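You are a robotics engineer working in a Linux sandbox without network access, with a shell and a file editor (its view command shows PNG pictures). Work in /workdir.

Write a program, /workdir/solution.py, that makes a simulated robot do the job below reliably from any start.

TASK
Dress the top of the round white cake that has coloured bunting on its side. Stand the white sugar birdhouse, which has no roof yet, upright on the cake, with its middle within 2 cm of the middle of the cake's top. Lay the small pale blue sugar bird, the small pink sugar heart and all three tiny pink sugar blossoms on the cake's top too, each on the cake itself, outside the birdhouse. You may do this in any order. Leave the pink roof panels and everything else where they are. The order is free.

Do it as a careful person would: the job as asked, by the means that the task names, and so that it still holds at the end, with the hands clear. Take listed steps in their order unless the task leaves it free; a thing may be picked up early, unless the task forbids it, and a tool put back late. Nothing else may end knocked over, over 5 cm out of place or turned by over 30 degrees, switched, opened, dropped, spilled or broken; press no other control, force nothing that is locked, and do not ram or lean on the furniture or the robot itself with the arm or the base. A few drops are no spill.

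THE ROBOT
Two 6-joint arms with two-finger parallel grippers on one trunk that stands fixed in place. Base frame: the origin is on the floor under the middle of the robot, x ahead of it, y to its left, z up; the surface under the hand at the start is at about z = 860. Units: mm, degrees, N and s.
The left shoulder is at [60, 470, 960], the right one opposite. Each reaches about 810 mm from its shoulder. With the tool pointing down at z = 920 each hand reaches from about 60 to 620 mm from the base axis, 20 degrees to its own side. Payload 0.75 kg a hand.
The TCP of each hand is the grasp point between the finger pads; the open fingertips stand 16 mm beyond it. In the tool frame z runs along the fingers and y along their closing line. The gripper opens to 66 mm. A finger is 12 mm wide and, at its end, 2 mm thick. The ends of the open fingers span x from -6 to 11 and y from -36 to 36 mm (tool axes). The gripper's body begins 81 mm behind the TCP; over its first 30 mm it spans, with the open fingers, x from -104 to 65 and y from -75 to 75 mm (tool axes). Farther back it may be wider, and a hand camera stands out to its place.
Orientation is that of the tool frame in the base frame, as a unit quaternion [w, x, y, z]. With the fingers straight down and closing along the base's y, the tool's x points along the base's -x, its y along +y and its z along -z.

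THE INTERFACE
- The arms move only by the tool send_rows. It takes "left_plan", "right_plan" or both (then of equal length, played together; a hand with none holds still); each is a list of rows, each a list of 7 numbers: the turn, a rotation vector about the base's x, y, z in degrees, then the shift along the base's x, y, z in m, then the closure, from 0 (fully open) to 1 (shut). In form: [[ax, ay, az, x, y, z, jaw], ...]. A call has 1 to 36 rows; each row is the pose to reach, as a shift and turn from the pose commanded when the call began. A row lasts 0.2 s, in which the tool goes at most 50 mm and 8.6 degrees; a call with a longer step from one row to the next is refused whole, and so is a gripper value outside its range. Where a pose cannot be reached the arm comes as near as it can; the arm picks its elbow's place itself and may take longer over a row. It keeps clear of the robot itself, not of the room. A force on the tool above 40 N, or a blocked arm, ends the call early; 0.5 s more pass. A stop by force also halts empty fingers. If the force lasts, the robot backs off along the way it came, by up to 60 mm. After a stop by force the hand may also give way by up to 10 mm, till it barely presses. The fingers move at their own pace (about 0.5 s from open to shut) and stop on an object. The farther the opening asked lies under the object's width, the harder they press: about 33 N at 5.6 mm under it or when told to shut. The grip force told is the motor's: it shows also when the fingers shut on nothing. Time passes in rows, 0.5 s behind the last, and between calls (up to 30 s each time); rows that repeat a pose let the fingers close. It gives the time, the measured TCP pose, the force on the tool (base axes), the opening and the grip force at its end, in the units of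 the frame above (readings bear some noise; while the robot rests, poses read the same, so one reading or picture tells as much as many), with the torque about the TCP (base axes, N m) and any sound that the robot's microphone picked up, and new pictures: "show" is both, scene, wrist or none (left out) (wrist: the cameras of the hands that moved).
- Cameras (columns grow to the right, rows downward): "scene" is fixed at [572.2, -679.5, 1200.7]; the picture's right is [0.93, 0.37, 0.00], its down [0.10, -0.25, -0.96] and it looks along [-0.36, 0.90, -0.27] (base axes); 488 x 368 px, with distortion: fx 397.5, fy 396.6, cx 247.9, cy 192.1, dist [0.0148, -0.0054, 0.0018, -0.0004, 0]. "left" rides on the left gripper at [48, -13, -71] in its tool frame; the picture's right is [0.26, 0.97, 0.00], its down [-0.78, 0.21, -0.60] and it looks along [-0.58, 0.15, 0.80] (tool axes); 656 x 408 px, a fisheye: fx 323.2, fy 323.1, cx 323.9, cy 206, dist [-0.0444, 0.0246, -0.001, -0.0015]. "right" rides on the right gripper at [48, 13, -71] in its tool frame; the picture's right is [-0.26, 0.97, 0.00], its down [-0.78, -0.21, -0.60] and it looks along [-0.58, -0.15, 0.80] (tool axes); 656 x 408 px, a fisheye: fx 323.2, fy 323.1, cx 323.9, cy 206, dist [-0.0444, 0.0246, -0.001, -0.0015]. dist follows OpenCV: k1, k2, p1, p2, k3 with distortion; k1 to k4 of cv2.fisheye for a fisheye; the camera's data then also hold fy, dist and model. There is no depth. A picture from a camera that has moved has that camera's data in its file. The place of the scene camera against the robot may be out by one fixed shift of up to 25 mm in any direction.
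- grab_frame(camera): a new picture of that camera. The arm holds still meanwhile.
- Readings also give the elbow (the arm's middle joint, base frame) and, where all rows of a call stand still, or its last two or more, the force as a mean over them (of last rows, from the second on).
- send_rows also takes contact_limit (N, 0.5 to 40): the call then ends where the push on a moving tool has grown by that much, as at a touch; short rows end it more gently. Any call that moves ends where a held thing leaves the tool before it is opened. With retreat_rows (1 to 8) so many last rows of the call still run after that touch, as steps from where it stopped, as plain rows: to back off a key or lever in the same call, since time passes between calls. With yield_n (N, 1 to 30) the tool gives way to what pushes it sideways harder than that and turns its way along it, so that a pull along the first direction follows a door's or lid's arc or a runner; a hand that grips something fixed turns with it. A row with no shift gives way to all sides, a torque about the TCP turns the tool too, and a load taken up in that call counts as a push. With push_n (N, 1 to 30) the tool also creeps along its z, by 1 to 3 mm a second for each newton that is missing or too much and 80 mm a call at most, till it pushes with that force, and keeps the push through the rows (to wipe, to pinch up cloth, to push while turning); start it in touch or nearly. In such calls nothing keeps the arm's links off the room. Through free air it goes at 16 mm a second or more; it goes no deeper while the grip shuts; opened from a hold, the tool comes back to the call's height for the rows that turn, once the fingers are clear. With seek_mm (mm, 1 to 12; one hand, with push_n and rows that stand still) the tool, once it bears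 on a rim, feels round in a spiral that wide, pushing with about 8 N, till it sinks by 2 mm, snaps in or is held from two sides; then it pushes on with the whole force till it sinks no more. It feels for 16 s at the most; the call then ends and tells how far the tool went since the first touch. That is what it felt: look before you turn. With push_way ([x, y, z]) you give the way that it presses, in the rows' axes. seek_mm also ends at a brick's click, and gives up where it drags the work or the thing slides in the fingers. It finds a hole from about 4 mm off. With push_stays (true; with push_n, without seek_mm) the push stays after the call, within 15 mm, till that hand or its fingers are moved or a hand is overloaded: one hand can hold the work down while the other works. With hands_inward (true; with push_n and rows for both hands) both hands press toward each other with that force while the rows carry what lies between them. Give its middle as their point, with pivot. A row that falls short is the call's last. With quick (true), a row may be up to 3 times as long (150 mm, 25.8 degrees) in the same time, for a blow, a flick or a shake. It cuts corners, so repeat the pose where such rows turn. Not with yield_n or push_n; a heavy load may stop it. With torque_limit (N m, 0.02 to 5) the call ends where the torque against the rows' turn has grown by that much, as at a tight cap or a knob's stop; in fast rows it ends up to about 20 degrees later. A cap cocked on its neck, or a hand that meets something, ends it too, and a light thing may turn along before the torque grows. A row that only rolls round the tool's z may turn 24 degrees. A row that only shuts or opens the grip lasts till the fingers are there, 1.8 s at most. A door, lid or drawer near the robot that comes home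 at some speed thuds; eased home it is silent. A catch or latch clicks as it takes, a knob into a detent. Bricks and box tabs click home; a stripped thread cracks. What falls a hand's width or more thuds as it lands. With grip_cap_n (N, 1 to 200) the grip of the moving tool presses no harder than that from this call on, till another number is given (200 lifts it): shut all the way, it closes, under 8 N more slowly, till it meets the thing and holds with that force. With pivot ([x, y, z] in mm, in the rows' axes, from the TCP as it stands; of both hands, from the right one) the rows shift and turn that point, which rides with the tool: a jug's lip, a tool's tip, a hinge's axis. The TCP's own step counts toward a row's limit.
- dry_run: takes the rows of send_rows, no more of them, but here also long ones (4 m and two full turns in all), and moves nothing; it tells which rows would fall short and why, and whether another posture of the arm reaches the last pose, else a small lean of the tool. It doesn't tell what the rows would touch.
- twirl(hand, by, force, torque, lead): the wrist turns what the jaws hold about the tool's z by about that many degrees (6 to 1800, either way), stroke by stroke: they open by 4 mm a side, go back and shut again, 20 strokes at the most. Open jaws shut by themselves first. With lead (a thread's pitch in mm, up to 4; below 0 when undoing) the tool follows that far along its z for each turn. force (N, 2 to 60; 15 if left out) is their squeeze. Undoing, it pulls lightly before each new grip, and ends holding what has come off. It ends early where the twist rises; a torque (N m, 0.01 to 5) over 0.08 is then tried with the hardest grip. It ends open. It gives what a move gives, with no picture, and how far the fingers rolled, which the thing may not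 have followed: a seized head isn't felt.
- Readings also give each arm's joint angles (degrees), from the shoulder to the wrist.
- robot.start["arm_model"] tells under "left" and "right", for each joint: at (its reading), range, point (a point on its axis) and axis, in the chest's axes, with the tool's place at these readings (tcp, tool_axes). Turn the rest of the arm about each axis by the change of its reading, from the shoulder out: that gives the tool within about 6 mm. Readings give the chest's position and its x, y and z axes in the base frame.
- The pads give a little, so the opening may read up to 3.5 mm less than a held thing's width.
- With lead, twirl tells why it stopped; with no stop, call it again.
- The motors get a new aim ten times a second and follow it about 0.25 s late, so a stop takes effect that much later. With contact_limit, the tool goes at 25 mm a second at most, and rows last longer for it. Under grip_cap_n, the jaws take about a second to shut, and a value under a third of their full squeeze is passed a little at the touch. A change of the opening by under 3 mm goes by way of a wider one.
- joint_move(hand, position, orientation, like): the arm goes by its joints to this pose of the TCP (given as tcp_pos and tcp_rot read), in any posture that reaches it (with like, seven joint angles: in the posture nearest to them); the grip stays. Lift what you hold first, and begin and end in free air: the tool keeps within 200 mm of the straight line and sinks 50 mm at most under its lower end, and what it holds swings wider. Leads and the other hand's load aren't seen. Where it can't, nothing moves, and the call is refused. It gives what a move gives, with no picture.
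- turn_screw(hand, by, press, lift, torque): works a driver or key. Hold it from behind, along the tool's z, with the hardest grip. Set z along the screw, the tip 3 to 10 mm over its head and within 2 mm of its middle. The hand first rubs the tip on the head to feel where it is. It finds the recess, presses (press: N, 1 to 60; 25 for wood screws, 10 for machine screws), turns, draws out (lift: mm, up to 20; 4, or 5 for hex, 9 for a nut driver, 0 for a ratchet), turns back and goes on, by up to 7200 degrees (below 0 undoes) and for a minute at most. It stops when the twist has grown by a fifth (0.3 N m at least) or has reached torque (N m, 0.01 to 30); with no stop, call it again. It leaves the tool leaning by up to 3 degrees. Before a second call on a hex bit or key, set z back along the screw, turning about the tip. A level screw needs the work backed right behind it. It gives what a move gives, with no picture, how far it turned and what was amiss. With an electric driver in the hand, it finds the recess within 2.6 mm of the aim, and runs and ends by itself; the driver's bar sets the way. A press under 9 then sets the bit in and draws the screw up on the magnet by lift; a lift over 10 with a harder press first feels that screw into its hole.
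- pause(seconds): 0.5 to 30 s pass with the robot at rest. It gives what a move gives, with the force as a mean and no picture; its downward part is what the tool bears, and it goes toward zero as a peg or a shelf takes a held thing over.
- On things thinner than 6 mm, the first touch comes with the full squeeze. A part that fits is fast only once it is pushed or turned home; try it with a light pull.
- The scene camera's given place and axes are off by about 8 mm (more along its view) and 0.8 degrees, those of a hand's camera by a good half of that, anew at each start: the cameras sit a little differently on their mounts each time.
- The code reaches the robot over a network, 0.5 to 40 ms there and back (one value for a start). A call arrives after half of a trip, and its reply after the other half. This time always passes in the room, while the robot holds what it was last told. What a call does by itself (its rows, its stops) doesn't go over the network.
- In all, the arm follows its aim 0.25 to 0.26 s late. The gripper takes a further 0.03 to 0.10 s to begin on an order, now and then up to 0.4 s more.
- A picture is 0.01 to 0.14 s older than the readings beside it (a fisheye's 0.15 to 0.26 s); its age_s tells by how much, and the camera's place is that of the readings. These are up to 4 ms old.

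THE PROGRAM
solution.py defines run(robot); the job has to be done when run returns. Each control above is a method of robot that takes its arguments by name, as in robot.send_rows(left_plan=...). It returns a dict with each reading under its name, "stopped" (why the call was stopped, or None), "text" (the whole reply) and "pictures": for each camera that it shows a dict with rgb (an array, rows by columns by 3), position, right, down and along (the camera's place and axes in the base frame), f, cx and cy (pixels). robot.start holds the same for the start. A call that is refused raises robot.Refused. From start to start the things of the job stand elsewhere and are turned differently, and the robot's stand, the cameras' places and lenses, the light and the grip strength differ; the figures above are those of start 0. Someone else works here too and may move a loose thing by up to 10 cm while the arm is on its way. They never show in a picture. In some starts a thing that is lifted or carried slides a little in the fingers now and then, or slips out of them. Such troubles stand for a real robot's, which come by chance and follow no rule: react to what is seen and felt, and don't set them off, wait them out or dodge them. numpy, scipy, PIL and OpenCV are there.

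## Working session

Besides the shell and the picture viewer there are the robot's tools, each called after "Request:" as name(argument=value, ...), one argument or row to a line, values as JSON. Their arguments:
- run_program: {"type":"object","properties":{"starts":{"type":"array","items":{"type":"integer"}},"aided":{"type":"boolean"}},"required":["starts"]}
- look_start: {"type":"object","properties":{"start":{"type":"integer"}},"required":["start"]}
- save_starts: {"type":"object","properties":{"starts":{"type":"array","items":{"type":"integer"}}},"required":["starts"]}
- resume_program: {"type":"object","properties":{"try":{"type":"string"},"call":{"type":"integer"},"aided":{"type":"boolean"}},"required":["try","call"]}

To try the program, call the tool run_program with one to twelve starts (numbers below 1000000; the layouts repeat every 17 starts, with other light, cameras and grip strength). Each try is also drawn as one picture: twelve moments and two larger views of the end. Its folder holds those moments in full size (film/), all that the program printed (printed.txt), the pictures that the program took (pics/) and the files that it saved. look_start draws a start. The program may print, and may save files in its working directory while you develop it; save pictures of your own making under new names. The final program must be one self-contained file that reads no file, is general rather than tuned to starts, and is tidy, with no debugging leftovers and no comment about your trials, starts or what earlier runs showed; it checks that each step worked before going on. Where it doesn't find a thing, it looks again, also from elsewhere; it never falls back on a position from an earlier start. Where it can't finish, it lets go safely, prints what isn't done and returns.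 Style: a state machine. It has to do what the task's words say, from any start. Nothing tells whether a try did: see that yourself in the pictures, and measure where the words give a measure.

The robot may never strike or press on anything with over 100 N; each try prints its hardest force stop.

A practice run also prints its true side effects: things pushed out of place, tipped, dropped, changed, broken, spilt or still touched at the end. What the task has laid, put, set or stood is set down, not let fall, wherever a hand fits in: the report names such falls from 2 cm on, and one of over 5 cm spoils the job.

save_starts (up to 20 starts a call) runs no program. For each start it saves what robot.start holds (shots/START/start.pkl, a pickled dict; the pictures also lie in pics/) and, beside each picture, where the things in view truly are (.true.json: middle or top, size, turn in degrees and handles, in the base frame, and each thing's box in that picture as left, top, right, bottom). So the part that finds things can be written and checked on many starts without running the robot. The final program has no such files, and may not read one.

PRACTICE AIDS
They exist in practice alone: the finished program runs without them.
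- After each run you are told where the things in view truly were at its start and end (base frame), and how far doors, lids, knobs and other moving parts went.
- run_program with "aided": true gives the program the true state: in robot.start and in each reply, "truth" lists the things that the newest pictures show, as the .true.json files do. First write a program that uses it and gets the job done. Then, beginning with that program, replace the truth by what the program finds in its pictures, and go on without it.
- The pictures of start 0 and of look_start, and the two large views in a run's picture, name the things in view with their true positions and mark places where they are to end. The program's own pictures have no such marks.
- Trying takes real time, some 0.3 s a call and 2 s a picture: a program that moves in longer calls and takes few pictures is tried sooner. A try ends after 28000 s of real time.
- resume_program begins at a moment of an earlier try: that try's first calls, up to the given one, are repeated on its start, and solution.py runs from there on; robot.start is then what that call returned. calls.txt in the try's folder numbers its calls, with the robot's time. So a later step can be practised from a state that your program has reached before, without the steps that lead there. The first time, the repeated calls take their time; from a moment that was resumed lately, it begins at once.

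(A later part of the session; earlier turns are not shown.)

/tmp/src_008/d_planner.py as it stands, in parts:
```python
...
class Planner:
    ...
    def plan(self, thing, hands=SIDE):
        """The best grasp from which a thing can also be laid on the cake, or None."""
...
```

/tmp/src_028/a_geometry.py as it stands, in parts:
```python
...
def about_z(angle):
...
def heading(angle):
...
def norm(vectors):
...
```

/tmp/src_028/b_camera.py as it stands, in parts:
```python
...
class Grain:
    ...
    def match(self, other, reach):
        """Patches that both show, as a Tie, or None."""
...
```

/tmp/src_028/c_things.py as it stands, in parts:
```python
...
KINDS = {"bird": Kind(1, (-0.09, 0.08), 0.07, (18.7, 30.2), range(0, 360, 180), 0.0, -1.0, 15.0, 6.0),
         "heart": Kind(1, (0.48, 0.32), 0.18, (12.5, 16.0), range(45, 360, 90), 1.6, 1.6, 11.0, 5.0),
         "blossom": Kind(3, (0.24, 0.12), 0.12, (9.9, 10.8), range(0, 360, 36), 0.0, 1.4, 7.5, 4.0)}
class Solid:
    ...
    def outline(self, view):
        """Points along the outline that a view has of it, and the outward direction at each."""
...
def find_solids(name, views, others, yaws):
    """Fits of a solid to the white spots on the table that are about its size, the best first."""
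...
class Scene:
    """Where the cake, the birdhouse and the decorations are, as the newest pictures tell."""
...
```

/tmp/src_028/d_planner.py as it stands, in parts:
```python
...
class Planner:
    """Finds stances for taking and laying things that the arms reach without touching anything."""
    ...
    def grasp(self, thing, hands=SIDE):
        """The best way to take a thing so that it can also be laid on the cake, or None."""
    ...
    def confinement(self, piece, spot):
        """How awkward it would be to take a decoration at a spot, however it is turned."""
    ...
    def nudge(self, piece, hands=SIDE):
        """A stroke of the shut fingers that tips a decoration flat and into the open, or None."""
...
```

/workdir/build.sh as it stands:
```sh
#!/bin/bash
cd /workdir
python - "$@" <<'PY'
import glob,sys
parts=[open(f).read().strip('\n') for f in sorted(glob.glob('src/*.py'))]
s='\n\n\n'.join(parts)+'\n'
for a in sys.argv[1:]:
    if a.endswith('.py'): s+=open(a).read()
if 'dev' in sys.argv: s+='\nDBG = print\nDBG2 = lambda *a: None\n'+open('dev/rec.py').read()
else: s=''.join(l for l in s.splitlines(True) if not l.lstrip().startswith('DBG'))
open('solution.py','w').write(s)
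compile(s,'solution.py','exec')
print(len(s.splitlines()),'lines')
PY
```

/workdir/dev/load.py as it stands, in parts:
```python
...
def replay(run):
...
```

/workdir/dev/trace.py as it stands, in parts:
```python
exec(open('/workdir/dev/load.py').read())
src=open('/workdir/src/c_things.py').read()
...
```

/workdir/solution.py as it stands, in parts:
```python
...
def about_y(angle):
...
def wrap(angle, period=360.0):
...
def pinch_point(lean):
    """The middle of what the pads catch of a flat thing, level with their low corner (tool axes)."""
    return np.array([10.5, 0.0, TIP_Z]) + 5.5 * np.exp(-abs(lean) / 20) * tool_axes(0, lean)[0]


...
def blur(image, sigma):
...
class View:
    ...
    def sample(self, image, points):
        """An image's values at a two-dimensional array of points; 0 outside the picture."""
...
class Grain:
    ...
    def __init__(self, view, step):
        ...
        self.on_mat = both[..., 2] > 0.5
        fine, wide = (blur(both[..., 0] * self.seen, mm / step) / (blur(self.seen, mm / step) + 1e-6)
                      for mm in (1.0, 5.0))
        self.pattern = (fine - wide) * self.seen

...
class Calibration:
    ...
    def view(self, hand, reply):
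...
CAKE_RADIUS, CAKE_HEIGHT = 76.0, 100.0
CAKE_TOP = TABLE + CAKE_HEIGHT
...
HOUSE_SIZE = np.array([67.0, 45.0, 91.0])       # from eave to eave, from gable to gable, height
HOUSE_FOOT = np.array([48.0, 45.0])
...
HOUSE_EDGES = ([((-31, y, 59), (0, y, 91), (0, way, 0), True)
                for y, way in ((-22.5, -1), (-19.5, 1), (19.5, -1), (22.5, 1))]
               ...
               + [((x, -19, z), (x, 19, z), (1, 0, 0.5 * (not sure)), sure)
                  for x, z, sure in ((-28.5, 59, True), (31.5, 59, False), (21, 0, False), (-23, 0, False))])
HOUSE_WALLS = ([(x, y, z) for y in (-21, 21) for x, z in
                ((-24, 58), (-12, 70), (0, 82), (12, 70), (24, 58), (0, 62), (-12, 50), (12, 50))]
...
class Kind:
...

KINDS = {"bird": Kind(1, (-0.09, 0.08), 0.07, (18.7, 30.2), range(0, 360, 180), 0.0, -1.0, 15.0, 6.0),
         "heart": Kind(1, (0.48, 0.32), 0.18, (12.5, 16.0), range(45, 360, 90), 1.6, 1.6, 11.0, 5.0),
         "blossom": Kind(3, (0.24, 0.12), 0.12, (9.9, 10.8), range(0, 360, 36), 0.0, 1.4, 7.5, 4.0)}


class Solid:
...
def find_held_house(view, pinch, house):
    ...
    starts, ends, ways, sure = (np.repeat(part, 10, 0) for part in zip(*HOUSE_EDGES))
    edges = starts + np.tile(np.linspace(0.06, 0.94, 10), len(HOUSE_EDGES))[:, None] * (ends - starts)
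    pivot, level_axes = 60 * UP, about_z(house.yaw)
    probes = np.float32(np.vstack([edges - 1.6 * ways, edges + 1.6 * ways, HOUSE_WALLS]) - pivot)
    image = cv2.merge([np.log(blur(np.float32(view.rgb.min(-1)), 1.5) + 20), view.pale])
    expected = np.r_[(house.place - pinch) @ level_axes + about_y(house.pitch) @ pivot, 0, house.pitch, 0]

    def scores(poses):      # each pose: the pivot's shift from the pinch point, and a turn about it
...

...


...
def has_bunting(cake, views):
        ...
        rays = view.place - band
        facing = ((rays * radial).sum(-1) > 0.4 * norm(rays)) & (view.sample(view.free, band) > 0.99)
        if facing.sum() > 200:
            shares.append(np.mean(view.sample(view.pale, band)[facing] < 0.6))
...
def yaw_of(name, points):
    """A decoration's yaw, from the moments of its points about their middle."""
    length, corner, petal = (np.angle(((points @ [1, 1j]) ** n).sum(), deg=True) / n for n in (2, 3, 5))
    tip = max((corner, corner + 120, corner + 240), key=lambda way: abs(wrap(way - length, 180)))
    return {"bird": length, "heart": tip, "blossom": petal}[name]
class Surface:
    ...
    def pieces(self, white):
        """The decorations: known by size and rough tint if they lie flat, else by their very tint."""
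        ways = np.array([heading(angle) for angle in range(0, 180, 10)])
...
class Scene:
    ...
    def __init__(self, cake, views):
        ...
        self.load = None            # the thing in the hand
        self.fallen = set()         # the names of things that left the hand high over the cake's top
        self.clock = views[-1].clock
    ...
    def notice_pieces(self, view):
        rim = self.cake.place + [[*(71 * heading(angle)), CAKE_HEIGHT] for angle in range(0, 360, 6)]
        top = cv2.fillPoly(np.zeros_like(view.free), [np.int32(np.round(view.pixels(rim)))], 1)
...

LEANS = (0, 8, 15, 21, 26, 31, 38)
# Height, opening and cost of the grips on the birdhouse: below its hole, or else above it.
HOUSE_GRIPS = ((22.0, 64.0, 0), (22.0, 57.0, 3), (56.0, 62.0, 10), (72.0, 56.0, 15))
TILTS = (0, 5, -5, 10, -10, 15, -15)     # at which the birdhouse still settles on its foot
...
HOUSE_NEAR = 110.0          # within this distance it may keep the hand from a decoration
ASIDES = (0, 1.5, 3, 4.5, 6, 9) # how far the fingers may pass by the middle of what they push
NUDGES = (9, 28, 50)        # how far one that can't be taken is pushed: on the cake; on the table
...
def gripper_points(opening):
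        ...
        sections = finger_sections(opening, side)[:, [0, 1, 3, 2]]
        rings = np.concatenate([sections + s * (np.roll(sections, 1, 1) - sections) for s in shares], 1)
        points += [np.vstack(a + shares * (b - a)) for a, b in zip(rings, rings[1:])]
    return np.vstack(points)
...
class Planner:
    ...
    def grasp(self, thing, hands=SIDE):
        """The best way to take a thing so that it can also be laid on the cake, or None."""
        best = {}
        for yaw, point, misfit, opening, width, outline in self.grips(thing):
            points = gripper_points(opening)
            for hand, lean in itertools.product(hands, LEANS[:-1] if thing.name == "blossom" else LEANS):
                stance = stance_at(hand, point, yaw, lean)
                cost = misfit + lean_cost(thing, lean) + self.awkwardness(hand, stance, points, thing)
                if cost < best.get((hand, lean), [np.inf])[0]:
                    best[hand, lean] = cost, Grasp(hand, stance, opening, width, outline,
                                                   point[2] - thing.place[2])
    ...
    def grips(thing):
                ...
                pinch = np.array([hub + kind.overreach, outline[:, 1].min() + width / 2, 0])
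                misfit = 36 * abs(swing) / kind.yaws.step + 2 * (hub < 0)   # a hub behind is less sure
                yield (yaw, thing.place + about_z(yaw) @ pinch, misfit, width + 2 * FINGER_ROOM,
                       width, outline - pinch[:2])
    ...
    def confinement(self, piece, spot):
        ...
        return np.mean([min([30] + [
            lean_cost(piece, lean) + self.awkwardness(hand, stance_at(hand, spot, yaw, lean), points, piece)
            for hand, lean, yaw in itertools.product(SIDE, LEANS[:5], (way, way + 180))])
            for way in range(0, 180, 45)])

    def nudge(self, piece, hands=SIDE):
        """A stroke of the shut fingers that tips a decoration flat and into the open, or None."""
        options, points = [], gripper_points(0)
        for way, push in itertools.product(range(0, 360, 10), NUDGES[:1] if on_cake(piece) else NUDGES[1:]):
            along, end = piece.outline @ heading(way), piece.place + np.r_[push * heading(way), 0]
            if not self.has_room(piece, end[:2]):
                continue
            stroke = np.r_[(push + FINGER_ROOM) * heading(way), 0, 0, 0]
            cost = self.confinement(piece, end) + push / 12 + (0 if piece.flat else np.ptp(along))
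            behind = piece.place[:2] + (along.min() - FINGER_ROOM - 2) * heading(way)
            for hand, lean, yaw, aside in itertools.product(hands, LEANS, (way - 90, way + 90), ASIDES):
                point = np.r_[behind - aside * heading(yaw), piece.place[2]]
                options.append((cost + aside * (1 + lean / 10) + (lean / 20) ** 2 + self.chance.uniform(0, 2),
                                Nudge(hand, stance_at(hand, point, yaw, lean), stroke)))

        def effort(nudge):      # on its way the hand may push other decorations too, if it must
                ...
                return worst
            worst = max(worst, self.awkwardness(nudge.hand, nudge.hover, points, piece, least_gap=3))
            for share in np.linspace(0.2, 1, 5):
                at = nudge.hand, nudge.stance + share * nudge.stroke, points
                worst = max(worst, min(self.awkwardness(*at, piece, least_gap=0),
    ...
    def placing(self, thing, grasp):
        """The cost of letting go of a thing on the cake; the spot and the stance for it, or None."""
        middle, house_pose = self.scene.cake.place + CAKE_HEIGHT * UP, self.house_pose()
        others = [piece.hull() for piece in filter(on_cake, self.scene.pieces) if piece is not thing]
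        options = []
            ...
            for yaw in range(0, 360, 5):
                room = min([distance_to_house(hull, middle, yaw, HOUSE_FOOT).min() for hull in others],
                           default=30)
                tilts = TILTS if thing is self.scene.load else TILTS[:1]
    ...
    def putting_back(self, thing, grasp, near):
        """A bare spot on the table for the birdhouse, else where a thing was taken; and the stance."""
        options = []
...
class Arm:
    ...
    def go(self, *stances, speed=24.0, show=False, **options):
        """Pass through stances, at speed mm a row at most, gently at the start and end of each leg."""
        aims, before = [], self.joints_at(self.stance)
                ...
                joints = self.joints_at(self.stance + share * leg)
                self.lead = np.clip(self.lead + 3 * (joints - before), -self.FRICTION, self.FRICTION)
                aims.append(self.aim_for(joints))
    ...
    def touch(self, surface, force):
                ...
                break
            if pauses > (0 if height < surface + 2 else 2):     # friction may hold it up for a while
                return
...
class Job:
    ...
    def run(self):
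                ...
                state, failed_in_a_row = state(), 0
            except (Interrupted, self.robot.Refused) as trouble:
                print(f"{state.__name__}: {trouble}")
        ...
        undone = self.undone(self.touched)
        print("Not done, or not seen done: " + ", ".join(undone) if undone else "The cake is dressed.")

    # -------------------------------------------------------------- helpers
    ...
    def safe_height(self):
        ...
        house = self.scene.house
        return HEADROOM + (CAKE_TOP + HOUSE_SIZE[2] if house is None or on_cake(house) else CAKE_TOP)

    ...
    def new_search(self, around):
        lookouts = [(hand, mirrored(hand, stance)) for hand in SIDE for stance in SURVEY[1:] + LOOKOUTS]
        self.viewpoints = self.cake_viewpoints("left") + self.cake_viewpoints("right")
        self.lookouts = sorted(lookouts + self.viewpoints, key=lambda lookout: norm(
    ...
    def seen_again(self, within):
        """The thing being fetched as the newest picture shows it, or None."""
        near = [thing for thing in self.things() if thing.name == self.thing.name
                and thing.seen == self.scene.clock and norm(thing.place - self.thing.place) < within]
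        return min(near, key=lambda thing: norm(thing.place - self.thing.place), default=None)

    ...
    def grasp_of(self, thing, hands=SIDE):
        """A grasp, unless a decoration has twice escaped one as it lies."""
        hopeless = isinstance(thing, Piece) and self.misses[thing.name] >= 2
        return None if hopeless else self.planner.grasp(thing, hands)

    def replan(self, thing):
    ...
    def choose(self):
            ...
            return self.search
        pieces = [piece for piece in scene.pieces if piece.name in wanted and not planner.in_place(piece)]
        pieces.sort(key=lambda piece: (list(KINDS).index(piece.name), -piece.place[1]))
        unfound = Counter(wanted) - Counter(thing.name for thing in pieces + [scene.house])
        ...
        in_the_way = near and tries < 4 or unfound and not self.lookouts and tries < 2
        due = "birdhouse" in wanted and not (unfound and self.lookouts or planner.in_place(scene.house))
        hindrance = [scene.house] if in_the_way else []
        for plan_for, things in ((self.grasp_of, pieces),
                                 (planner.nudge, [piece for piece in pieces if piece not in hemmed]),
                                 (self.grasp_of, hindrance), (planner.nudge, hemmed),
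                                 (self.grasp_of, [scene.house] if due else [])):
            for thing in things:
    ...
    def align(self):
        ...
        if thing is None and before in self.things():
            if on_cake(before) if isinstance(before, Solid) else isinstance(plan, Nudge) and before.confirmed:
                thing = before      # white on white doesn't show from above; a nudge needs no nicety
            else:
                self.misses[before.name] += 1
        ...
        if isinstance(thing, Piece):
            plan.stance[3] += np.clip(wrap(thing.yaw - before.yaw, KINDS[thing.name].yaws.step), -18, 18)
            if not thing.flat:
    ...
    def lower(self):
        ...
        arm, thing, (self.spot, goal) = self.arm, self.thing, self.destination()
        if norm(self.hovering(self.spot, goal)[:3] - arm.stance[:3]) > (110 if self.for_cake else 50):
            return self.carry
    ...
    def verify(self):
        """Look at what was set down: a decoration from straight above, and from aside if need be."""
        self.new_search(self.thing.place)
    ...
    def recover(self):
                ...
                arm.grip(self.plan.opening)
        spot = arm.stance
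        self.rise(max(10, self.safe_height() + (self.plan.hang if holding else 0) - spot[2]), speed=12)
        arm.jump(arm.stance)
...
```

View /tmp/a.png

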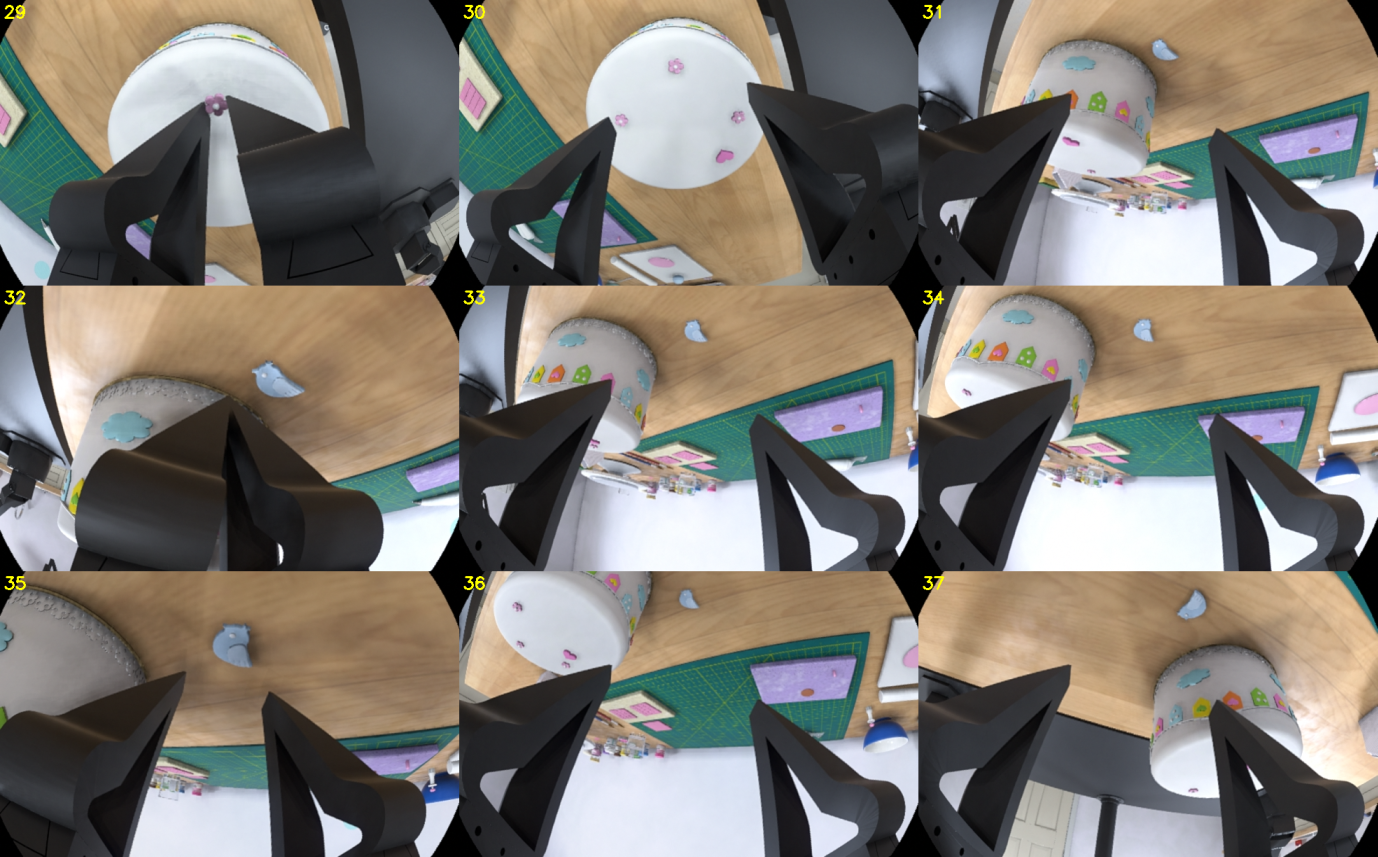

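```bash
cd /workdir; cat /tmp/b1.py; python /tmp/b1.py 26; ls -d runs/*start{15,32,49} | tr '\n' ' '; for r in $(ls -d runs/0[12]*start{15,32,49}); do echo $r; grep -E '^take bird |^nudge bird|missed the bird|bird has left|held thing' $r/log.txt | tr '\n' ';' | cut -c1-400; echo; done
```

```text
import glob,re,sys,collections
rows=[]
for f in sorted(glob.glob('/workdir/runs/*/log.txt')):
    run=f.split('/')[-2]
    if int(run[:3])<int(sys.argv[1]): continue
    T=open(f).read()
    if 'ROW' in T: continue
    L=T.split('\n');cur=None
    for l in L:
        if l.startswith('take '):
            name=l.split()[1]; st=re.findall(r'-?\d+\.?\d*',l); cur=dict(run=run,name=name,lean=float(st[-1]),yaw=float(st[-2]),out='?',cl=[]); rows.append(cur)
        elif cur is None: continue
        elif l.startswith('   close'): cur['cl'].append(l.split()[1:3])
        elif l.startswith('   width'): cur['w']=float(l.split()[1]); cur['off']=l[l.index('['):]
        elif l.startswith('   lay'): cur['wl']=l.split()[-1]
        elif l.startswith('EXP'): cur['out']='exp'; cur=None
        elif re.match(r'^(take|carry|lower): ',l): cur['out']=l.split(':')[0]+(' miss' if 'missed' in l else ' drop'); cur=None
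        elif l.startswith('let_go'): cur['out']='ok'; cur=None
for n in ('bird','heart','blossom'):
    R=[r for r in rows if r['name']==n]
    C=collections.defaultdict(collections.Counter)
    for r in R: C[r['lean']][r['out']]+=1
    print(n); [print('  ',k,dict(C[k])) for k in sorted(C)]
for r in rows:
    if r['name']=='bird': print(r['run'],r['lean'],r['yaw'],r.get('w'),r.get('wl'),r['cl'][-1:],r['out'])
bird
   0.0 {'exp': 3, 'ok': 9}
   8.0 {'ok': 4, 'exp': 1}
   15.0 {'exp': 3, 'ok': 5}
   21.0 {'ok': 2}
   26.0 {'exp': 1}
   31.0 {'take miss': 1}
   38.0 {'take miss': 2}
heart
   0.0 {'exp': 5, 'ok': 2}
   8.0 {'exp': 1, 'lower drop': 1, 'ok': 7}
   15.0 {'exp': 1, 'ok': 3}
   21.0 {'exp': 1, 'ok': 4}
   26.0 {'take miss': 1, 'ok': 1, 'lower drop': 1}
   38.0 {'take drop': 1}
blossom
   0.0 {'ok': 15, 'exp': 4}
   8.0 {'exp': 4, 'ok': 19, 'carry drop': 1}
   15.0 {'ok': 19}
   21.0 {'ok': 5}
027_start1 0.0 14.0 17.0 None [['17.0', '6.4']] exp
027_start1 8.0 -134.0 16.9 16.8 [['16.9', '5.1']] ok
027_start14 15.0 -101.0 16.9 None [['16.9', '5.6']] exp
027_start14 15.0 -67.0 17.0 17.0 [['17.0', '7.7']] ok
027_start15 38.0 -169.0 0.1 None [['0.1', '0.8']] take miss
027_start15 26.0 -48.0 16.4 None [['16.4', '4.3']] exp
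027_start15 8.0 -120.0 17.1 17.1 [['17.1', '6.9']] ok
027_start2 0.0 -40.0 16.6 None [['16.6', '5.8']] exp
027_start2 21.0 -25.0 17.0 16.9 [['17.0', '4.2']] ok
027_start21 15.0 -178.0 16.6 None [['16.6', '5.9']] exp
027_start21 21.0 -109.0 16.5 16.5 [['16.5', '5.3']] ok
027_start3 0.0 21.0 16.9 None [['16.9', '6.3']] exp
027_start3 15.0 -61.0 16.7 16.7 [['16.7', '8.1']] ok
027_start7 15.0 -70.0 17.0 None [['17.0', '5.5']] exp
027_start7 15.0 -113.0 16.4 16.8 [['16.4', '5.8']] ok
027_start9 8.0 47.0 17.1 None [['17.1', '6.5']] exp
027_start9 8.0 -76.0 17.1 17.1 [['17.1', '4.8']] ok
028_start39 0.0 -21.0 17.1 17.1 [['17.1', '7.9']] ok
028_start40 0.0 -114.0 17.4 17.4 [['17.4', '6.1']] ok
028_start42 0.0 -22.0 17.3 17.3 [['17.3', '6.2']] ok
028_start43 8.0 45.0 16.7 16.7 [['16.7', '7.4']] ok
028_start45 0.0 26.0 17.3 17.2 [['17.3', '6.6']] ok
028_start46 0.0 -105.0 17.1 17.0 [['17.1', '5.4']] ok
028_start48 15.0 -101.0 17.0 16.9 [['17.0', '6.8']] ok
028_start49 38.0 -171.0 0.0 None [['0.0', '18.8']] take miss
028_start49 31.0 -44.0 0.0 None [['0.0', '21.4']] take miss
028_start49 15.0 -172.0 17.4 16.4 [['17.4', '4.2']] ok
028_start50 0.0 -62.0 17.4 17.4 [['17.4', '4.8']] ok
028_start51 0.0 59.0 17.2 17.2 [['17.2', '6.5']] ok
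028_start53 0.0 -41.0 17.4 17.4 [['17.4', '4.2']] ok
028_start54 0.0 21.0 17.1 17.1 [['17.1', '5.4']] ok
runs/006_start15 runs/008_start15 runs/009_start15 runs/012_start15 runs/016_start15 runs/021_start32 runs/024_start15 runs/026_start15 runs/027_start15 runs/028_start49 runs/012_start15
nudge bird [351. 109. 882. -90.  15.];take bird [ 404.  110.  882. -170.   31.];

runs/016_start15
nudge bird [350. 109. 882. -90.  15.];take bird [ 401.  110.  882. -170.   26.];

runs/021_start32
nudge bird [350. 109. 882. -90.  15.];take bird [ 398.  110.  882. -171.   31.];

runs/024_start15
nudge bird [350. 109. 882. -90.  15.];take bird [ 398.  110.  882. -165.   26.];carry: the bird has left the fingers;

runs/026_start15
trouble stopped in row 4 (left hand): the held thing left the tool; the commanded pose is now the measured one;

runs/027_start15
take bird [ 377.  111.  882. -169.   38.];take: the fingers missed the bird;nudge bird [336.  99. 882. -70.  21.];take bird [399. 130. 882. -48.  26.];carry: the bird has left the fingers;nudge bird [ 385.   91.  882. -120.   21.];take bird [ 352.  115.  882. -120.    8.];

runs/028_start49
take bird [ 377.  110.  882. -171.   38.];take: the fingers missed the bird;nudge bird [333. 104. 882. -70.  26.];take bird [393. 128. 882. -44.  31.];take: the fingers missed the bird;take bird [ 434.   87.  882. -172.   15.];
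```

```bash
cd /workdir; cat > /tmp/c2.py <<'E'
exec(open('/workdir/dev/load.py').read())
L,V,C=replay('012_start3');V=V[:10]
S=Scene(find_solids('cake',V,[],(0,))[0],V);P=Planner(S)
S.house.place=np.array([450,-400,860.]);S.cake.place[:2]=[340,0]
rng=np.random.default_rng(int(sys.argv[1]));ALL=LEANS
pieces={p.name:p for p in S.pieces}
from collections import Counter
cnt=Counter();t0=time.time()
while time.time()-t0<400:
    bl=pieces[rng.choice(list(KINDS))];d=rng.uniform(0,360)
    bl.yaw+=d;bl.outline=bl.outline@about_z(d)[:2,:2].T
    zone=rng.choice(['cake','far'],p=[.7,.3])
    xy=S.cake.place[:2]+rng.uniform(88,135)*heading(rng.uniform(0,180)) if zone=='cake' else [rng.uniform(520,640),rng.uniform(0,350)]
    bl.place=np.r_[xy,860];S.pieces=[bl]
    LEANS=ALL[:5]+((26,) if bl.name=='blossom' else ());g=P.grasp(bl);LEANS=ALL
    if g: cnt[zone,'grasp']+=1;continue
    n=P.nudge(bl);g=P.grasp(bl)
    cnt[zone,'nudge' if n else 'steep' if g else 'none']+=1
    if n: end=bl.place+n.stroke[:3]*(1-7/norm(n.stroke[:3]))
    print(bl.name,bl.place[:2].round(),'steep',g and g.stance[4],'nudge',n and (n.stance[4],end[:2].round(),round(P.confinement(bl,end))),flush=True)
print(cnt)
E
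OMP_NUM_THREADS=1 python /tmp/c2.py 1 > /tmp/o1 & OMP_NUM_THREADS=1 python /tmp/c2.py 2 > /tmp/o2; wait; cat /tmp/o1 /tmp/o2 | sed 's/np.float64//g; s/np.str_//g; s/array//g' | cut -c1-260
```

```text
blossom [582.  41.] steep 31.0 nudge ((38.0), ([587.,  68.]), 25)
bird [301.  79.] steep None nudge ((26.0), ([339., 111.]), 12)
bird [398.  89.] steep None nudge ((15.0), ([359., 121.]), 11)
bird [373.  97.] steep None nudge ((26.0), ([335., 129.]), 9)
heart [470.   7.] steep 38.0 nudge ((38.0), ([498.,   2.]), 30)
bird [249.  11.] steep None nudge ((26.0), ([249.,  61.]), 17)
blossom [417.  47.] steep 31.0 nudge ((38.0), ([385.,  85.]), 20)
heart [456.  12.] steep 38.0 nudge ((38.0), ([430.,  22.]), 30)
bird [446.   7.] steep None nudge ((38.0), ([472.,  -3.]), 30)
bird [595.  41.] steep None nudge ((38.0), ([581.,  17.]), 30)
bird [427.  18.] steep None nudge None
blossom [430.  15.] steep None nudge ((38.0), ([454.,   1.]), 30)
blossom [474.   1.] steep None nudge None
bird [428.  19.] steep None nudge None
bird [610.  44.] steep None nudge ((38.0), ([577.,   6.]), 30)
blossom [451.  13.] steep 31.0 nudge ((38.0), ([477.,   3.]), 30)
bird [383.  87.] steep None nudge ((21.0), ([340., 112.]), 12)
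bird [293. 100.] steep 38.0 nudge ((38.0), ([246., 117.]), 4)
bird [456.  14.] steep None nudge ((38.0), ([430.,  24.]), 30)
heart [437.  44.] steep 31.0 nudge ((31.0), ([413.,  58.]), 24)
heart [623.  77.] steep 38.0 nudge ((38.0), ([584.,  45.]), 30)
bird [472.   1.] steep None nudge None
bird [262.  65.] steep None nudge ((26.0), ([271.,  91.]), 12)
bird [252.  74.] steep 31.0 nudge ((21.0), ([261., 123.]), 4)
heart [428.  25.] steep None nudge ((38.0), ([452.,  11.]), 30)
bird [333.  94.] steep None nudge ((26.0), ([382., 102.]), 16)
bird [627.  95.] steep None nudge ((38.0), ([589.,  63.]), 30)
heart [441.  27.] steep 31.0 nudge ((38.0), ([465.,  13.]), 30)
bird [446.  34.] steep None nudge ((31.0), ([422.,  48.]), 25)
blossom [635.  29.] steep None nudge None
blossom [429.  13.] steep None nudge ((38.0), ([453.,  -1.]), 30)
bird [470.  18.] steep None nudge ((38.0), ([497.,   9.]), 25)
bird [629.   8.] steep None nudge None
bird [601.  22.] steep 38.0 nudge ((38.0), ([583.,   0.]), 30)
blossom [621.   3.] steep None nudge None
blossom [580.  27.] steep None nudge ((38.0), ([566.,   3.]), 30)
heart [578.  19.] steep 38.0 nudge ((38.0), ([546., -20.]), 25)
bird [631. 145.] steep 31.0 nudge ((38.0), ([587., 120.]), 17)
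heart [425.  30.] steep None nudge ((38.0), ([449.,  16.]), 30)
bird [270.  74.] steep 38.0 nudge ((26.0), ([244.,  64.]), 12)
bird [447.  16.] steep None nudge ((38.0), ([472.,   2.]), 30)
heart [451.  35.] steep 38.0 nudge ((38.0), ([424.,  45.]), 25)
Counter({(('cake'), 'grasp'): 115, (('far'), 'grasp'): 54, (('cake'), 'nudge'): 26, (('far'), 'nudge'): 9, (('cake'), 'none'): 4, (('far'), 'none'): 3})
bird [399.  69.] steep None nudge ((26.0), ([367., 107.]), 16)
heart [432.  11.] steep None nudge ((38.0), ([456.,  -3.]), 30)
blossom [453.  15.] steep 31.0 nudge ((38.0), ([479.,   5.]), 30)
blossom [419.  40.] steep None nudge ((31.0), ([440.,  22.]), 30)
bird [404.  66.] steep 38.0 nudge ((26.0), ([372., 104.]), 16)
bird [435.  20.] steep None nudge ((38.0), ([459.,   6.]), 30)
bird [433.  60.] steep None nudge ((15.0), ([394.,  92.]), 17)
blossom [552.   4.] steep 31.0 nudge ((38.0), ([527.,  47.]), 12)
heart [437.  20.] steep None nudge ((38.0), ([461.,   6.]), 30)
bird [422.  42.] steep None nudge ((38.0), ([443.,  24.]), 30)
blossom [594.  56.] steep 31.0 nudge ((38.0), ([551.,  31.]), 24)
bird [441.  18.] steep 38.0 nudge ((38.0), ([465.,   4.]), 30)
bird [432.  75.] steep None nudge ((8.0), ([415., 122.]), 5)
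bird [273.  78.] steep 31.0 nudge ((21.0), ([247.,  68.]), 12)
bird [375. 100.] steep 31.0 nudge ((21.0), ([425., 100.]), 10)
bird [301.  98.] steep None nudge ((21.0), ([252.,  89.]), 10)
bird [621. 181.] steep 38.0 nudge ((31.0), ([578., 156.]), 10)
blossom [595.   4.] steep None nudge ((38.0), ([577., -18.]), 30)
heart [573.  17.] steep 38.0 nudge ((38.0), ([548., -27.]), 24)
heart [440.  40.] steep 31.0 nudge ((26.0), ([415.,  54.]), 25)
bird [600.  29.] steep None nudge ((38.0), ([582.,   8.]), 30)
heart [460.  17.] steep 38.0 nudge ((38.0), ([434.,  27.]), 30)
bird [592.  26.] steep 38.0 nudge ((38.0), ([574.,   5.]), 30)
heart [603.  85.] steep 31.0 nudge ((38.0), ([556.,  68.]), 18)
blossom [581.  20.] steep None nudge ((38.0), ([563.,  -1.]), 30)
bird [594.  61.] steep 31.0 nudge ((38.0), ([570.,  47.]), 25)
bird [246.  32.] steep 38.0 nudge ((21.0), ([221., -11.]), 10)
bird [247.  20.] steep None nudge ((26.0), ([247.,  70.]), 11)
bird [362.  88.] steep None nudge ((26.0), ([319., 113.]), 12)
bird [398.  76.] steep None nudge ((26.0), ([366., 114.]), 12)
heart [438.  29.] steep 38.0 nudge ((38.0), ([462.,  15.]), 30)
bird [299.  90.] steep 31.0 nudge ((26.0), ([342., 115.]), 11)
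blossom [631.  41.] steep None nudge None
heart [259.  40.] steep None nudge ((26.0), ([227.,   2.]), 12)
bird [451.  58.] steep None nudge ((38.0), ([501.,  58.]), 13)
bird [616.  75.] steep 38.0 nudge ((38.0), ([573.,  50.]), 25)
heart [627. 126.] steep 31.0 nudge ((38.0), ([584., 101.]), 18)
bird [357.  88.] steep None nudge ((26.0), ([308.,  97.]), 17)
bird [624. 222.] steep 38.0 nudge ((31.0), ([581., 197.]), 2)
blossom [433.  17.] steep None nudge ((38.0), ([457.,   3.]), 30)
blossom [640.   4.] steep None nudge None
bird [639.  95.] steep None nudge None
blossom [471.   8.] steep 31.0 nudge ((38.0), ([445.,  18.]), 30)
Counter({(('cake'), 'grasp'): 137, (('far'), 'grasp'): 61, (('cake'), 'nudge'): 27, (('far'), 'nudge'): 13, (('far'), 'none'): 3})
```

```bash
cd /workdir; for r in runs/0{12,13,14,15,16,17,18,19,20,21,22,23,24,25,26,27,28}_*; do [ -f $r/log.txt ] || continue; grep -q -E '^ROW' $r/log.txt && continue; python3 - $r <<'E'
import sys,re
L=open(sys.argv[1]+'/log.txt').read().split('\n');exp=any(l.startswith('EXP') for l in L)
for k,l in enumerate(L):
    m=re.match(r'take (bird|heart|blossom) \[(.*)\]',l)
    if m and float(m[2].split()[-1])>=26:
        out=next((x for x in L[k:] if re.match(r'(take|carry|lower): |let_go|EXP',x)),'')
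        print(sys.argv[1][5:],'E' if exp else 'N',m[1],m[2].replace('.','').split(),out[:38])
E
done | sed "s/'//g"
```

```text
012_start15 N bird [404, 110, 882, -170, 31] 
012_start7 N blossom [270, -2, 982, 40, 31] take: the fingers missed the blossom
012_start7 N blossom [276, 2, 982, 40, 38] take: the fingers missed the blossom
012_start7 N blossom [289, 82, 882, -60, 26] 
015_start10 N heart [473, 10, 882, -110, 38] take: the fingers missed the heart
015_start10 N heart [467, -2, 882, -110, 38] 
015_start10 N blossom [414, -286, 882, 80, 26] 
016_start15 N bird [401, 110, 882, -170, 26] let_go bird [390.   9. 957. -80.  26.]
016_start18 N blossom [301, -182, 882, 40, 26] let_go blossom [397.  49. 964.  60.  2
016_start24 N blossom [437, -111, 882, 80, 26] let_go blossom [314. -47. 961.  60.  2
016_start27 N heart [491, 43, 882, -90, 26] let_go heart [379. -32. 963. -60.  26.
016_start7 N blossom [437, -111, 882, 80, 26] let_go blossom [314. -47. 962.  60.  2
016_start9 N heart [371, 180, 882, -40, 26] take: the heart has left the fingers
020_start0 E blossom [371, 45, 982, -115, 26] EXP drop, inside: 1 [345.94   0.63]
020_start13 E blossom [361, 42, 982, -126, 38] EXP drop, inside: 0 [305.72  10.15]
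020_start14 E blossom [369, 42, 982, -117, 26] EXP drop, inside: 1 [341.75   0.69]
020_start9 E blossom [499, -46, 882, 99, 38] take: the fingers missed the blossom
020_start9 E blossom [512, 72, 882, -106, 31] let_go blossom [ 423.   31.  962. -120
020_start9 E blossom [339, 2, 982, -7, 31] EXP drop, inside: 1 [391.4    1.14]
021_start26 N heart [335, 191, 882, -47, 26] take: the fingers missed the heart
021_start26 N heart [286, 202, 882, -52, 26] take: stopped in row 4 (left hand): th
021_start26 N heart [280, 207, 882, -52, 26] let_go heart [436.  -9. 964. -60.  26.
021_start29 N blossom [343, -125, 882, 58, 26] let_go blossom [372. -32. 961.  60.  2
021_start32 N bird [398, 110, 882, -171, 31] let_go bird [390.   9. 960. -80.  31.]
021_start58 N bird [379, 107, 882, -100, 26] take: stopped in row 4 (left hand): th
024_start0 E blossom [397, 69, 882, -119, 26] let_go blossom [392. -12. 963. -60.  2
024_start1 E blossom [302, -27, 882, 52, 26] let_go blossom [307.  75. 963.  60.  2
024_start14 E bird [438, 59, 882, -88, 38] let_go bird [ 308.   33.  961. -140.  
024_start15 E bird [398, 110, 882, -165, 26] EXP drop bird [394.5   58.29]
024_start3 E blossom [402, 120, 882, -145, 26] let_go blossom [371.  93. 957. -80.  2
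024_start3 E blossom [439, -1, 882, 110, 31] take: the fingers missed the blossom
024_start7 E blossom [417, 41, 882, -143, 31] let_go blossom [371. -39. 959. -60.  3
024_start9 E blossom [466, 64, 882, -95, 31] EXP drop blossom [454.14  42.08]
024_start9 E heart [428, 86, 882, -71, 38] take: stopped in row 1 (left hand): th
027_start14 E heart [531, -130, 882, -44, 26] take: the fingers missed the heart
027_start15 E bird [377, 111, 882, -169, 38] take: the fingers missed the bird
027_start15 E bird [399, 130, 882, -48, 26] EXP drop bird [385.43  80.33]
027_start3 E heart [347, 137, 882, -104, 38] take: stopped in row 4 (left hand): th
027_start7 E heart [360, 90, 882, -128, 26] let_go heart [386. -12. 965. -60.  26.
027_start9 E heart [409, 93, 882, -74, 26] lower: stopped in row 2 (left hand): t
028_start49 N bird [377, 110, 882, -171, 38] take: the fingers missed the bird
028_start49 N bird [393, 128, 882, -44, 31] take: the fingers missed the bird
```

```bash
cd /workdir; cat > /tmp/edit1.py <<'E'
import glob
F={f:open(f).read() for f in sorted(glob.glob('/workdir/src/*.py'))}
def rep(old,new):
    hits=[f for f in F if old in F[f]]
    assert len(hits)==1 and F[hits[0]].count(old)==1,(old,hits)
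    F[hits[0]]=F[hits[0]].replace(old,new)
# --- behaviour
rep('''        """A grasp, unless a decoration has twice escaped one as it lies."""
        hopeless = isinstance(thing, Piece) and self.misses[thing.name] >= 2
        return None if hopeless else self.planner.grasp(thing, hands)
''','''        """A grasp; None for a decoration that has twice escaped, or is best pushed clear first."""
        if isinstance(thing, Solid):
            return self.planner.grasp(thing, hands)
        grasp = self.planner.grasp(thing, hands) if self.misses[thing.name] < 2 else None
        unsure = (grasp and grasp.stance[4] > SURE_LEAN
                  and self.attempts[thing.name] < MOST_ATTEMPTS[thing.name] / 2)
        return None if unsure and self.planner.nudge(thing, hands, most_confined=20) else grasp
''')
rep('''LEANS = (0, 8, 15, 21, 26, 31, 38)
''','''LEANS = (0, 8, 15, 21, 26, 31, 38)
SURE_LEAN = 26              # beyond it the pads catch too little of a flat thing to be sure of it
''')
rep('''    def nudge(self, piece, hands=SIDE):''','''    def nudge(self, piece, hands=SIDE, most_confined=np.inf):''')
rep('''        for way, push in itertools.product(range(0, 360, 10), NUDGES[:1] if on_cake(piece) else NUDGES[1:]):
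            along, end = piece.outline @ heading(way), piece.place + np.r_[push * heading(way), 0]
            if not self.has_room(piece, end[:2]):
                continue
            stroke = np.r_[(push + FINGER_ROOM) * heading(way), 0, 0, 0]
            cost = self.confinement(piece, end) + push / 12 + (0 if piece.flat else np.ptp(along))
            behind = piece.place[:2] + (along.min() - FINGER_ROOM - 2) * heading(way)
            for hand, lean, yaw, aside in itertools.product(hands, LEANS, (way - 90, way + 90), ASIDES):
                point = np.r_[behind - aside * heading(yaw), piece.place[2]]
                options.append((cost + aside * (1 + lean / 10) + (lean / 20) ** 2 + self.chance.uniform(0, 2),
                                Nudge(hand, stance_at(hand, point, yaw, lean), stroke)))
''','''        pushes = NUDGES[:1] if on_cake(piece) else NUDGES[1:]
        for way, push in itertools.product(range(0, 360, 10), pushes):
            along, end = piece.outline @ heading(way), piece.place + np.r_[push * heading(way), 0]
            cost = self.confinement(piece, end) if self.has_room(piece, end[:2]) else np.inf
            if cost >= most_confined:
                continue
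            cost += push / 12 + (0 if piece.flat else np.ptp(along))
            stroke = np.r_[(push + FINGER_ROOM) * heading(way), 0, 0, 0]
            behind = piece.place[:2] + (along.min() - FINGER_ROOM - 2) * heading(way)
            for hand, lean, side, aside in itertools.product(hands, LEANS, (-90, 90), ASIDES):
                point = np.r_[behind - aside * heading(way + side), piece.place[2]]
                misfit = aside * (1 + lean / 10) + (lean / 20) ** 2 + self.chance.uniform(0, 2)
                options.append((cost + misfit,
                                Nudge(hand, stance_at(hand, point, way + side, lean), stroke)))
''')
rep('''            except (Interrupted, self.robot.Refused) as trouble:''','''            except (Interrupted, self.robot.Refused, ValueError, cv2.error) as trouble:''')
# --- layout only
rep('''"""The middle of what the pads catch of a flat thing, level with their low corner (tool axes)."""''','''"""The middle of what the pads catch of a flat thing, level with their low corner."""''')
rep('''        fine, wide = (blur(both[..., 0] * self.seen, mm / step) / (blur(self.seen, mm / step) + 1e-6)
                      for mm in (1.0, 5.0))''','''        fine, wide = (blur(both[..., 0] * self.seen, sigma) / (blur(self.seen, sigma) + 1e-6)
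                      for sigma in (1.0 / step, 5.0 / step))''')
rep('''                  for x, z, sure in ((-28.5, 59, True), (31.5, 59, False), (21, 0, False), (-23, 0, False))])''','''                  for x, z, sure in ((-28.5, 59, True), (31.5, 59, False),
                                     (21, 0, False), (-23, 0, False))])''')
rep('''KINDS = {"bird": Kind(1, (-0.09, 0.08), 0.07, (18.7, 30.2), range(0, 360, 180), 0.0, -1.0, 15.0, 6.0),
         "heart": Kind(1, (0.48, 0.32), 0.18, (12.5, 16.0), range(45, 360, 90), 1.6, 1.6, 11.0, 5.0),
         "blossom": Kind(3, (0.24, 0.12), 0.12, (9.9, 10.8), range(0, 360, 36), 0.0, 1.4, 7.5, 4.0)}''','''KINDS = {
    "bird": Kind(1, (-0.09, 0.08), 0.07, (18.7, 30.2), range(0, 360, 180), 0.0, -1.0, 15.0, 6.0),
    "heart": Kind(1, (0.48, 0.32), 0.18, (12.5, 16.0), range(45, 360, 90), 1.6, 1.6, 11.0, 5.0),
    "blossom": Kind(3, (0.24, 0.12), 0.12, (9.9, 10.8), range(0, 360, 36), 0.0, 1.4, 7.5, 4.0),
}''')
rep('''    edges = starts + np.tile(np.linspace(0.06, 0.94, 10), len(HOUSE_EDGES))[:, None] * (ends - starts)
''','''    shares = np.tile(np.linspace(0.06, 0.94, 10), len(HOUSE_EDGES))[:, None]
    edges = starts + shares * (ends - starts)
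''')
rep('''    expected = np.r_[(house.place - pinch) @ level_axes + about_y(house.pitch) @ pivot, 0, house.pitch, 0]''','''    expected = np.r_[(house.place - pinch) @ level_axes + about_y(house.pitch) @ pivot,
                     0, house.pitch, 0]''')
rep('''        facing = ((rays * radial).sum(-1) > 0.4 * norm(rays)) & (view.sample(view.free, band) > 0.99)
''','''        facing = (rays * radial).sum(-1) > 0.4 * norm(rays)
        facing &= view.sample(view.free, band) > 0.99
''')
rep('''    length, corner, petal = (np.angle(((points @ [1, 1j]) ** n).sum(), deg=True) / n for n in (2, 3, 5))''','''    length, corner, petal = (np.angle(((points @ [1, 1j]) ** n).sum(), deg=True) / n
                             for n in (2, 3, 5))''')
rep('''"""The decorations: known by size and rough tint if they lie flat, else by their very tint."""''','''"""The decorations: known by size and rough tint if they lie flat, else by exact tint."""''')
rep('''# the names of things that left the hand high over the cake's top''','''# the names of things that left the hand high over the cake''')
rep('''        rim = self.cake.place + [[*(71 * heading(angle)), CAKE_HEIGHT] for angle in range(0, 360, 6)]''','''        rim = self.cake.place + [[*(71 * heading(way)), CAKE_HEIGHT] for way in range(0, 360, 6)]''')
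rep('''        rings = np.concatenate([sections + s * (np.roll(sections, 1, 1) - sections) for s in shares], 1)
''','''        sides = np.roll(sections, 1, 1) - sections
        rings = np.concatenate([sections + share * sides for share in shares], 1)
''')
rep('''        best = {}
''','''        best, leans = {}, LEANS[:-1] if thing.name == "blossom" else LEANS
''')
rep('''itertools.product(hands, LEANS[:-1] if thing.name == "blossom" else LEANS):''','''itertools.product(hands, leans):''')
rep('''                cost = misfit + lean_cost(thing, lean) + self.awkwardness(hand, stance, points, thing)
''','''                cost = misfit + lean_cost(thing, lean)
                cost += self.awkwardness(hand, stance, points, thing)
''')
rep('''                misfit = 36 * abs(swing) / kind.yaws.step + 2 * (hub < 0)   # a hub behind is less sure
''','''                misfit = 36 * abs(swing) / kind.yaws.step + 2 * (hub < 0)   # best with it ahead
''')
rep('''            lean_cost(piece, lean) + self.awkwardness(hand, stance_at(hand, spot, yaw, lean), points, piece)
''','''            lean_cost(piece, lean)
            + self.awkwardness(hand, stance_at(hand, spot, yaw, lean), points, piece)
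''')
rep('''            worst = max(worst, self.awkwardness(nudge.hand, nudge.hover, points, piece, least_gap=3))
''','''            worst = max(worst,
                        self.awkwardness(nudge.hand, nudge.hover, points, piece, least_gap=3))
''')
rep('''"""The cost of letting go of a thing on the cake; the spot and the stance for it, or None."""''','''"""The cost of letting go of a thing on the cake; the spot and the stance, or None."""''')
rep('''        others = [piece.hull() for piece in filter(on_cake, self.scene.pieces) if piece is not thing]''','''        others = [piece.hull() for piece in self.scene.pieces
                  if on_cake(piece) and piece is not thing]''')
rep('''                room = min([distance_to_house(hull, middle, yaw, HOUSE_FOOT).min() for hull in others],
                           default=30)''','''                room = min([distance_to_house(hull, middle, yaw, HOUSE_FOOT).min()
                            for hull in others], default=30)''')
rep('''"""A bare spot on the table for the birdhouse, else where a thing was taken; and the stance."""''','''"""A bare spot for the birdhouse, else the spot where a thing was taken; and the stance."""''')
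rep('''"""Pass through stances, at speed mm a row at most, gently at the start and end of each leg."""''','''"""Pass through stances at speed mm a row at most, gently at both ends of each leg."""''')
rep('''                self.lead = np.clip(self.lead + 3 * (joints - before), -self.FRICTION, self.FRICTION)''','''                self.lead = (self.lead + 3 * (joints - before)).clip(-self.FRICTION, self.FRICTION)''')
rep('''     # friction may hold it up for a while''','''     # friction may hold it up a while''')
rep('''        print("Not done, or not seen done: " + ", ".join(undone) if undone else "The cake is dressed.")''','''        print("Not done, or not seen done: " + ", ".join(undone) if undone
              else "The cake is dressed.")''')
rep('''        return HEADROOM + (CAKE_TOP + HOUSE_SIZE[2] if house is None or on_cake(house) else CAKE_TOP)''','''        return CAKE_TOP + HEADROOM + (HOUSE_SIZE[2] if house is None or on_cake(house) else 0)''')
rep('''        lookouts = [(hand, mirrored(hand, stance)) for hand in SIDE for stance in SURVEY[1:] + LOOKOUTS]''','''        lookouts = [(hand, mirrored(hand, stance))
                    for hand in SIDE for stance in SURVEY[1:] + LOOKOUTS]''')
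rep('''        near = [thing for thing in self.things() if thing.name == self.thing.name
                and thing.seen == self.scene.clock and norm(thing.place - self.thing.place) < within]''','''        near = [thing for thing in self.things()
                if thing.name == self.thing.name and thing.seen == self.scene.clock
                and norm(thing.place - self.thing.place) < within]''')
rep('''        pieces = [piece for piece in scene.pieces if piece.name in wanted and not planner.in_place(piece)]''','''        pieces = [piece for piece in scene.pieces
                  if piece.name in wanted and not planner.in_place(piece)]''')
rep('''        due = "birdhouse" in wanted and not (unfound and self.lookouts or planner.in_place(scene.house))
        hindrance = [scene.house] if in_the_way else []
        for plan_for, things in ((self.grasp_of, pieces),
                                 (planner.nudge, [piece for piece in pieces if piece not in hemmed]),
                                 (self.grasp_of, hindrance), (planner.nudge, hemmed),
''','''        due = ("birdhouse" in wanted and not (unfound and self.lookouts)
               and not planner.in_place(scene.house))
        free = [piece for piece in pieces if piece not in hemmed]
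        hindrance = [scene.house] if in_the_way else []
        for plan_for, things in ((self.grasp_of, pieces), (planner.nudge, free),
                                 (self.grasp_of, hindrance), (planner.nudge, hemmed),
''')
rep('''            if on_cake(before) if isinstance(before, Solid) else isinstance(plan, Nudge) and before.confirmed:
                thing = before      # white on white doesn't show from above; a nudge needs no nicety
''','''            white_on_white = isinstance(before, Solid) and on_cake(before)
            if white_on_white or isinstance(plan, Nudge) and before.confirmed:
                thing = before      # the one doesn't show from above, the other needs no nicety
''')
rep('''            plan.stance[3] += np.clip(wrap(thing.yaw - before.yaw, KINDS[thing.name].yaws.step), -18, 18)''','''            turned = wrap(thing.yaw - before.yaw, KINDS[thing.name].yaws.step)
            plan.stance[3] += np.clip(turned, -18, 18)''')
rep('''        if norm(self.hovering(self.spot, goal)[:3] - arm.stance[:3]) > (110 if self.for_cake else 50):''','''        way_to_go = norm(self.hovering(self.spot, goal)[:3] - arm.stance[:3])
        if way_to_go > (110 if self.for_cake else 50):''')
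rep('''"""Look at what was set down: a decoration from straight above, and from aside if need be."""''','''"""Look at what was set down: a decoration from above, and from aside if need be."""''')
rep('''        spot = arm.stance
        self.rise(max(10, self.safe_height() + (self.plan.hang if holding else 0) - spot[2]), speed=12)''','''        spot, height = arm.stance, self.safe_height() + (self.plan.hang if holding else 0)
        self.rise(max(10, height - spot[2]), speed=12)''')
rep('''ASIDES = (0, 1.5, 3, 4.5, 6, 9) # how far''','''ASIDES = (0, 1.5, 3, 4.5, 6, 9)     # how far''')
for f,s in F.items(): open(f,'w').write(s)
E
python /tmp/edit1.py && ./build.sh && awk 'length>100{print FNR": "length": "$0}' solution.py; ./build.sh dev; cat /tmp/t9.py
```

```text
1801 lines
1839 lines
exec(open('/workdir/dev/load.py').read())
exec(open('/workdir/src/f_job.py').read())
class Fake: start=None
for run in sys.argv[1:]:
    L,V,C=replay(run);V=V[:10]
    J=Job(Fake);J.scene=S=Scene(find_solids('cake',V,[],(0,))[0],V);J.planner=P=Planner(S)
    out=[]
    for step in range(16):
        t=time.time();st=J.choose();t=time.time()-t
        if st!=J.approach: break
        th,g=J.thing,J.plan
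        if isinstance(g,Nudge):
            out.append(f'NUDGE {th.name} {th.place[:2].round()}');th.place=th.place+np.r_[g.stroke[:2]*0.8,0];continue
        awk=P.awkwardness(g.hand,g.stance,gripper_points(g.opening),th)
        S.lift(th)
        if J.for_cake: c,(sp,pl)=P.placing(th,g)
        else: sp,pl=P.putting_back(th,g,g.stance[:3]);c=0
        out.append(f"{'' if J.for_cake else 'ASIDE%s '%sp[:2]}{th.name[:2] if th is not S.house else 'house%d'%g.height}:{g.hand[0]}{g.stance[4]:.0f}"+(f' awk{awk:.0f}' if awk>3 else '')+(f' c{c:.0f}' if c>3 else '')+(f' t{t:.0f}' if t>8 else ''))
        S.release(sp,g.outline@about_z(pl[3])[:2,:2].T)
        if th is S.house: th.yaw=pl[3]
        for p in S.pieces+[S.house]: p.seen=0
    print(run[4:],', '.join(out),'UNDONE %s'%J.undone() if J.undone() else '',flush=True)
```

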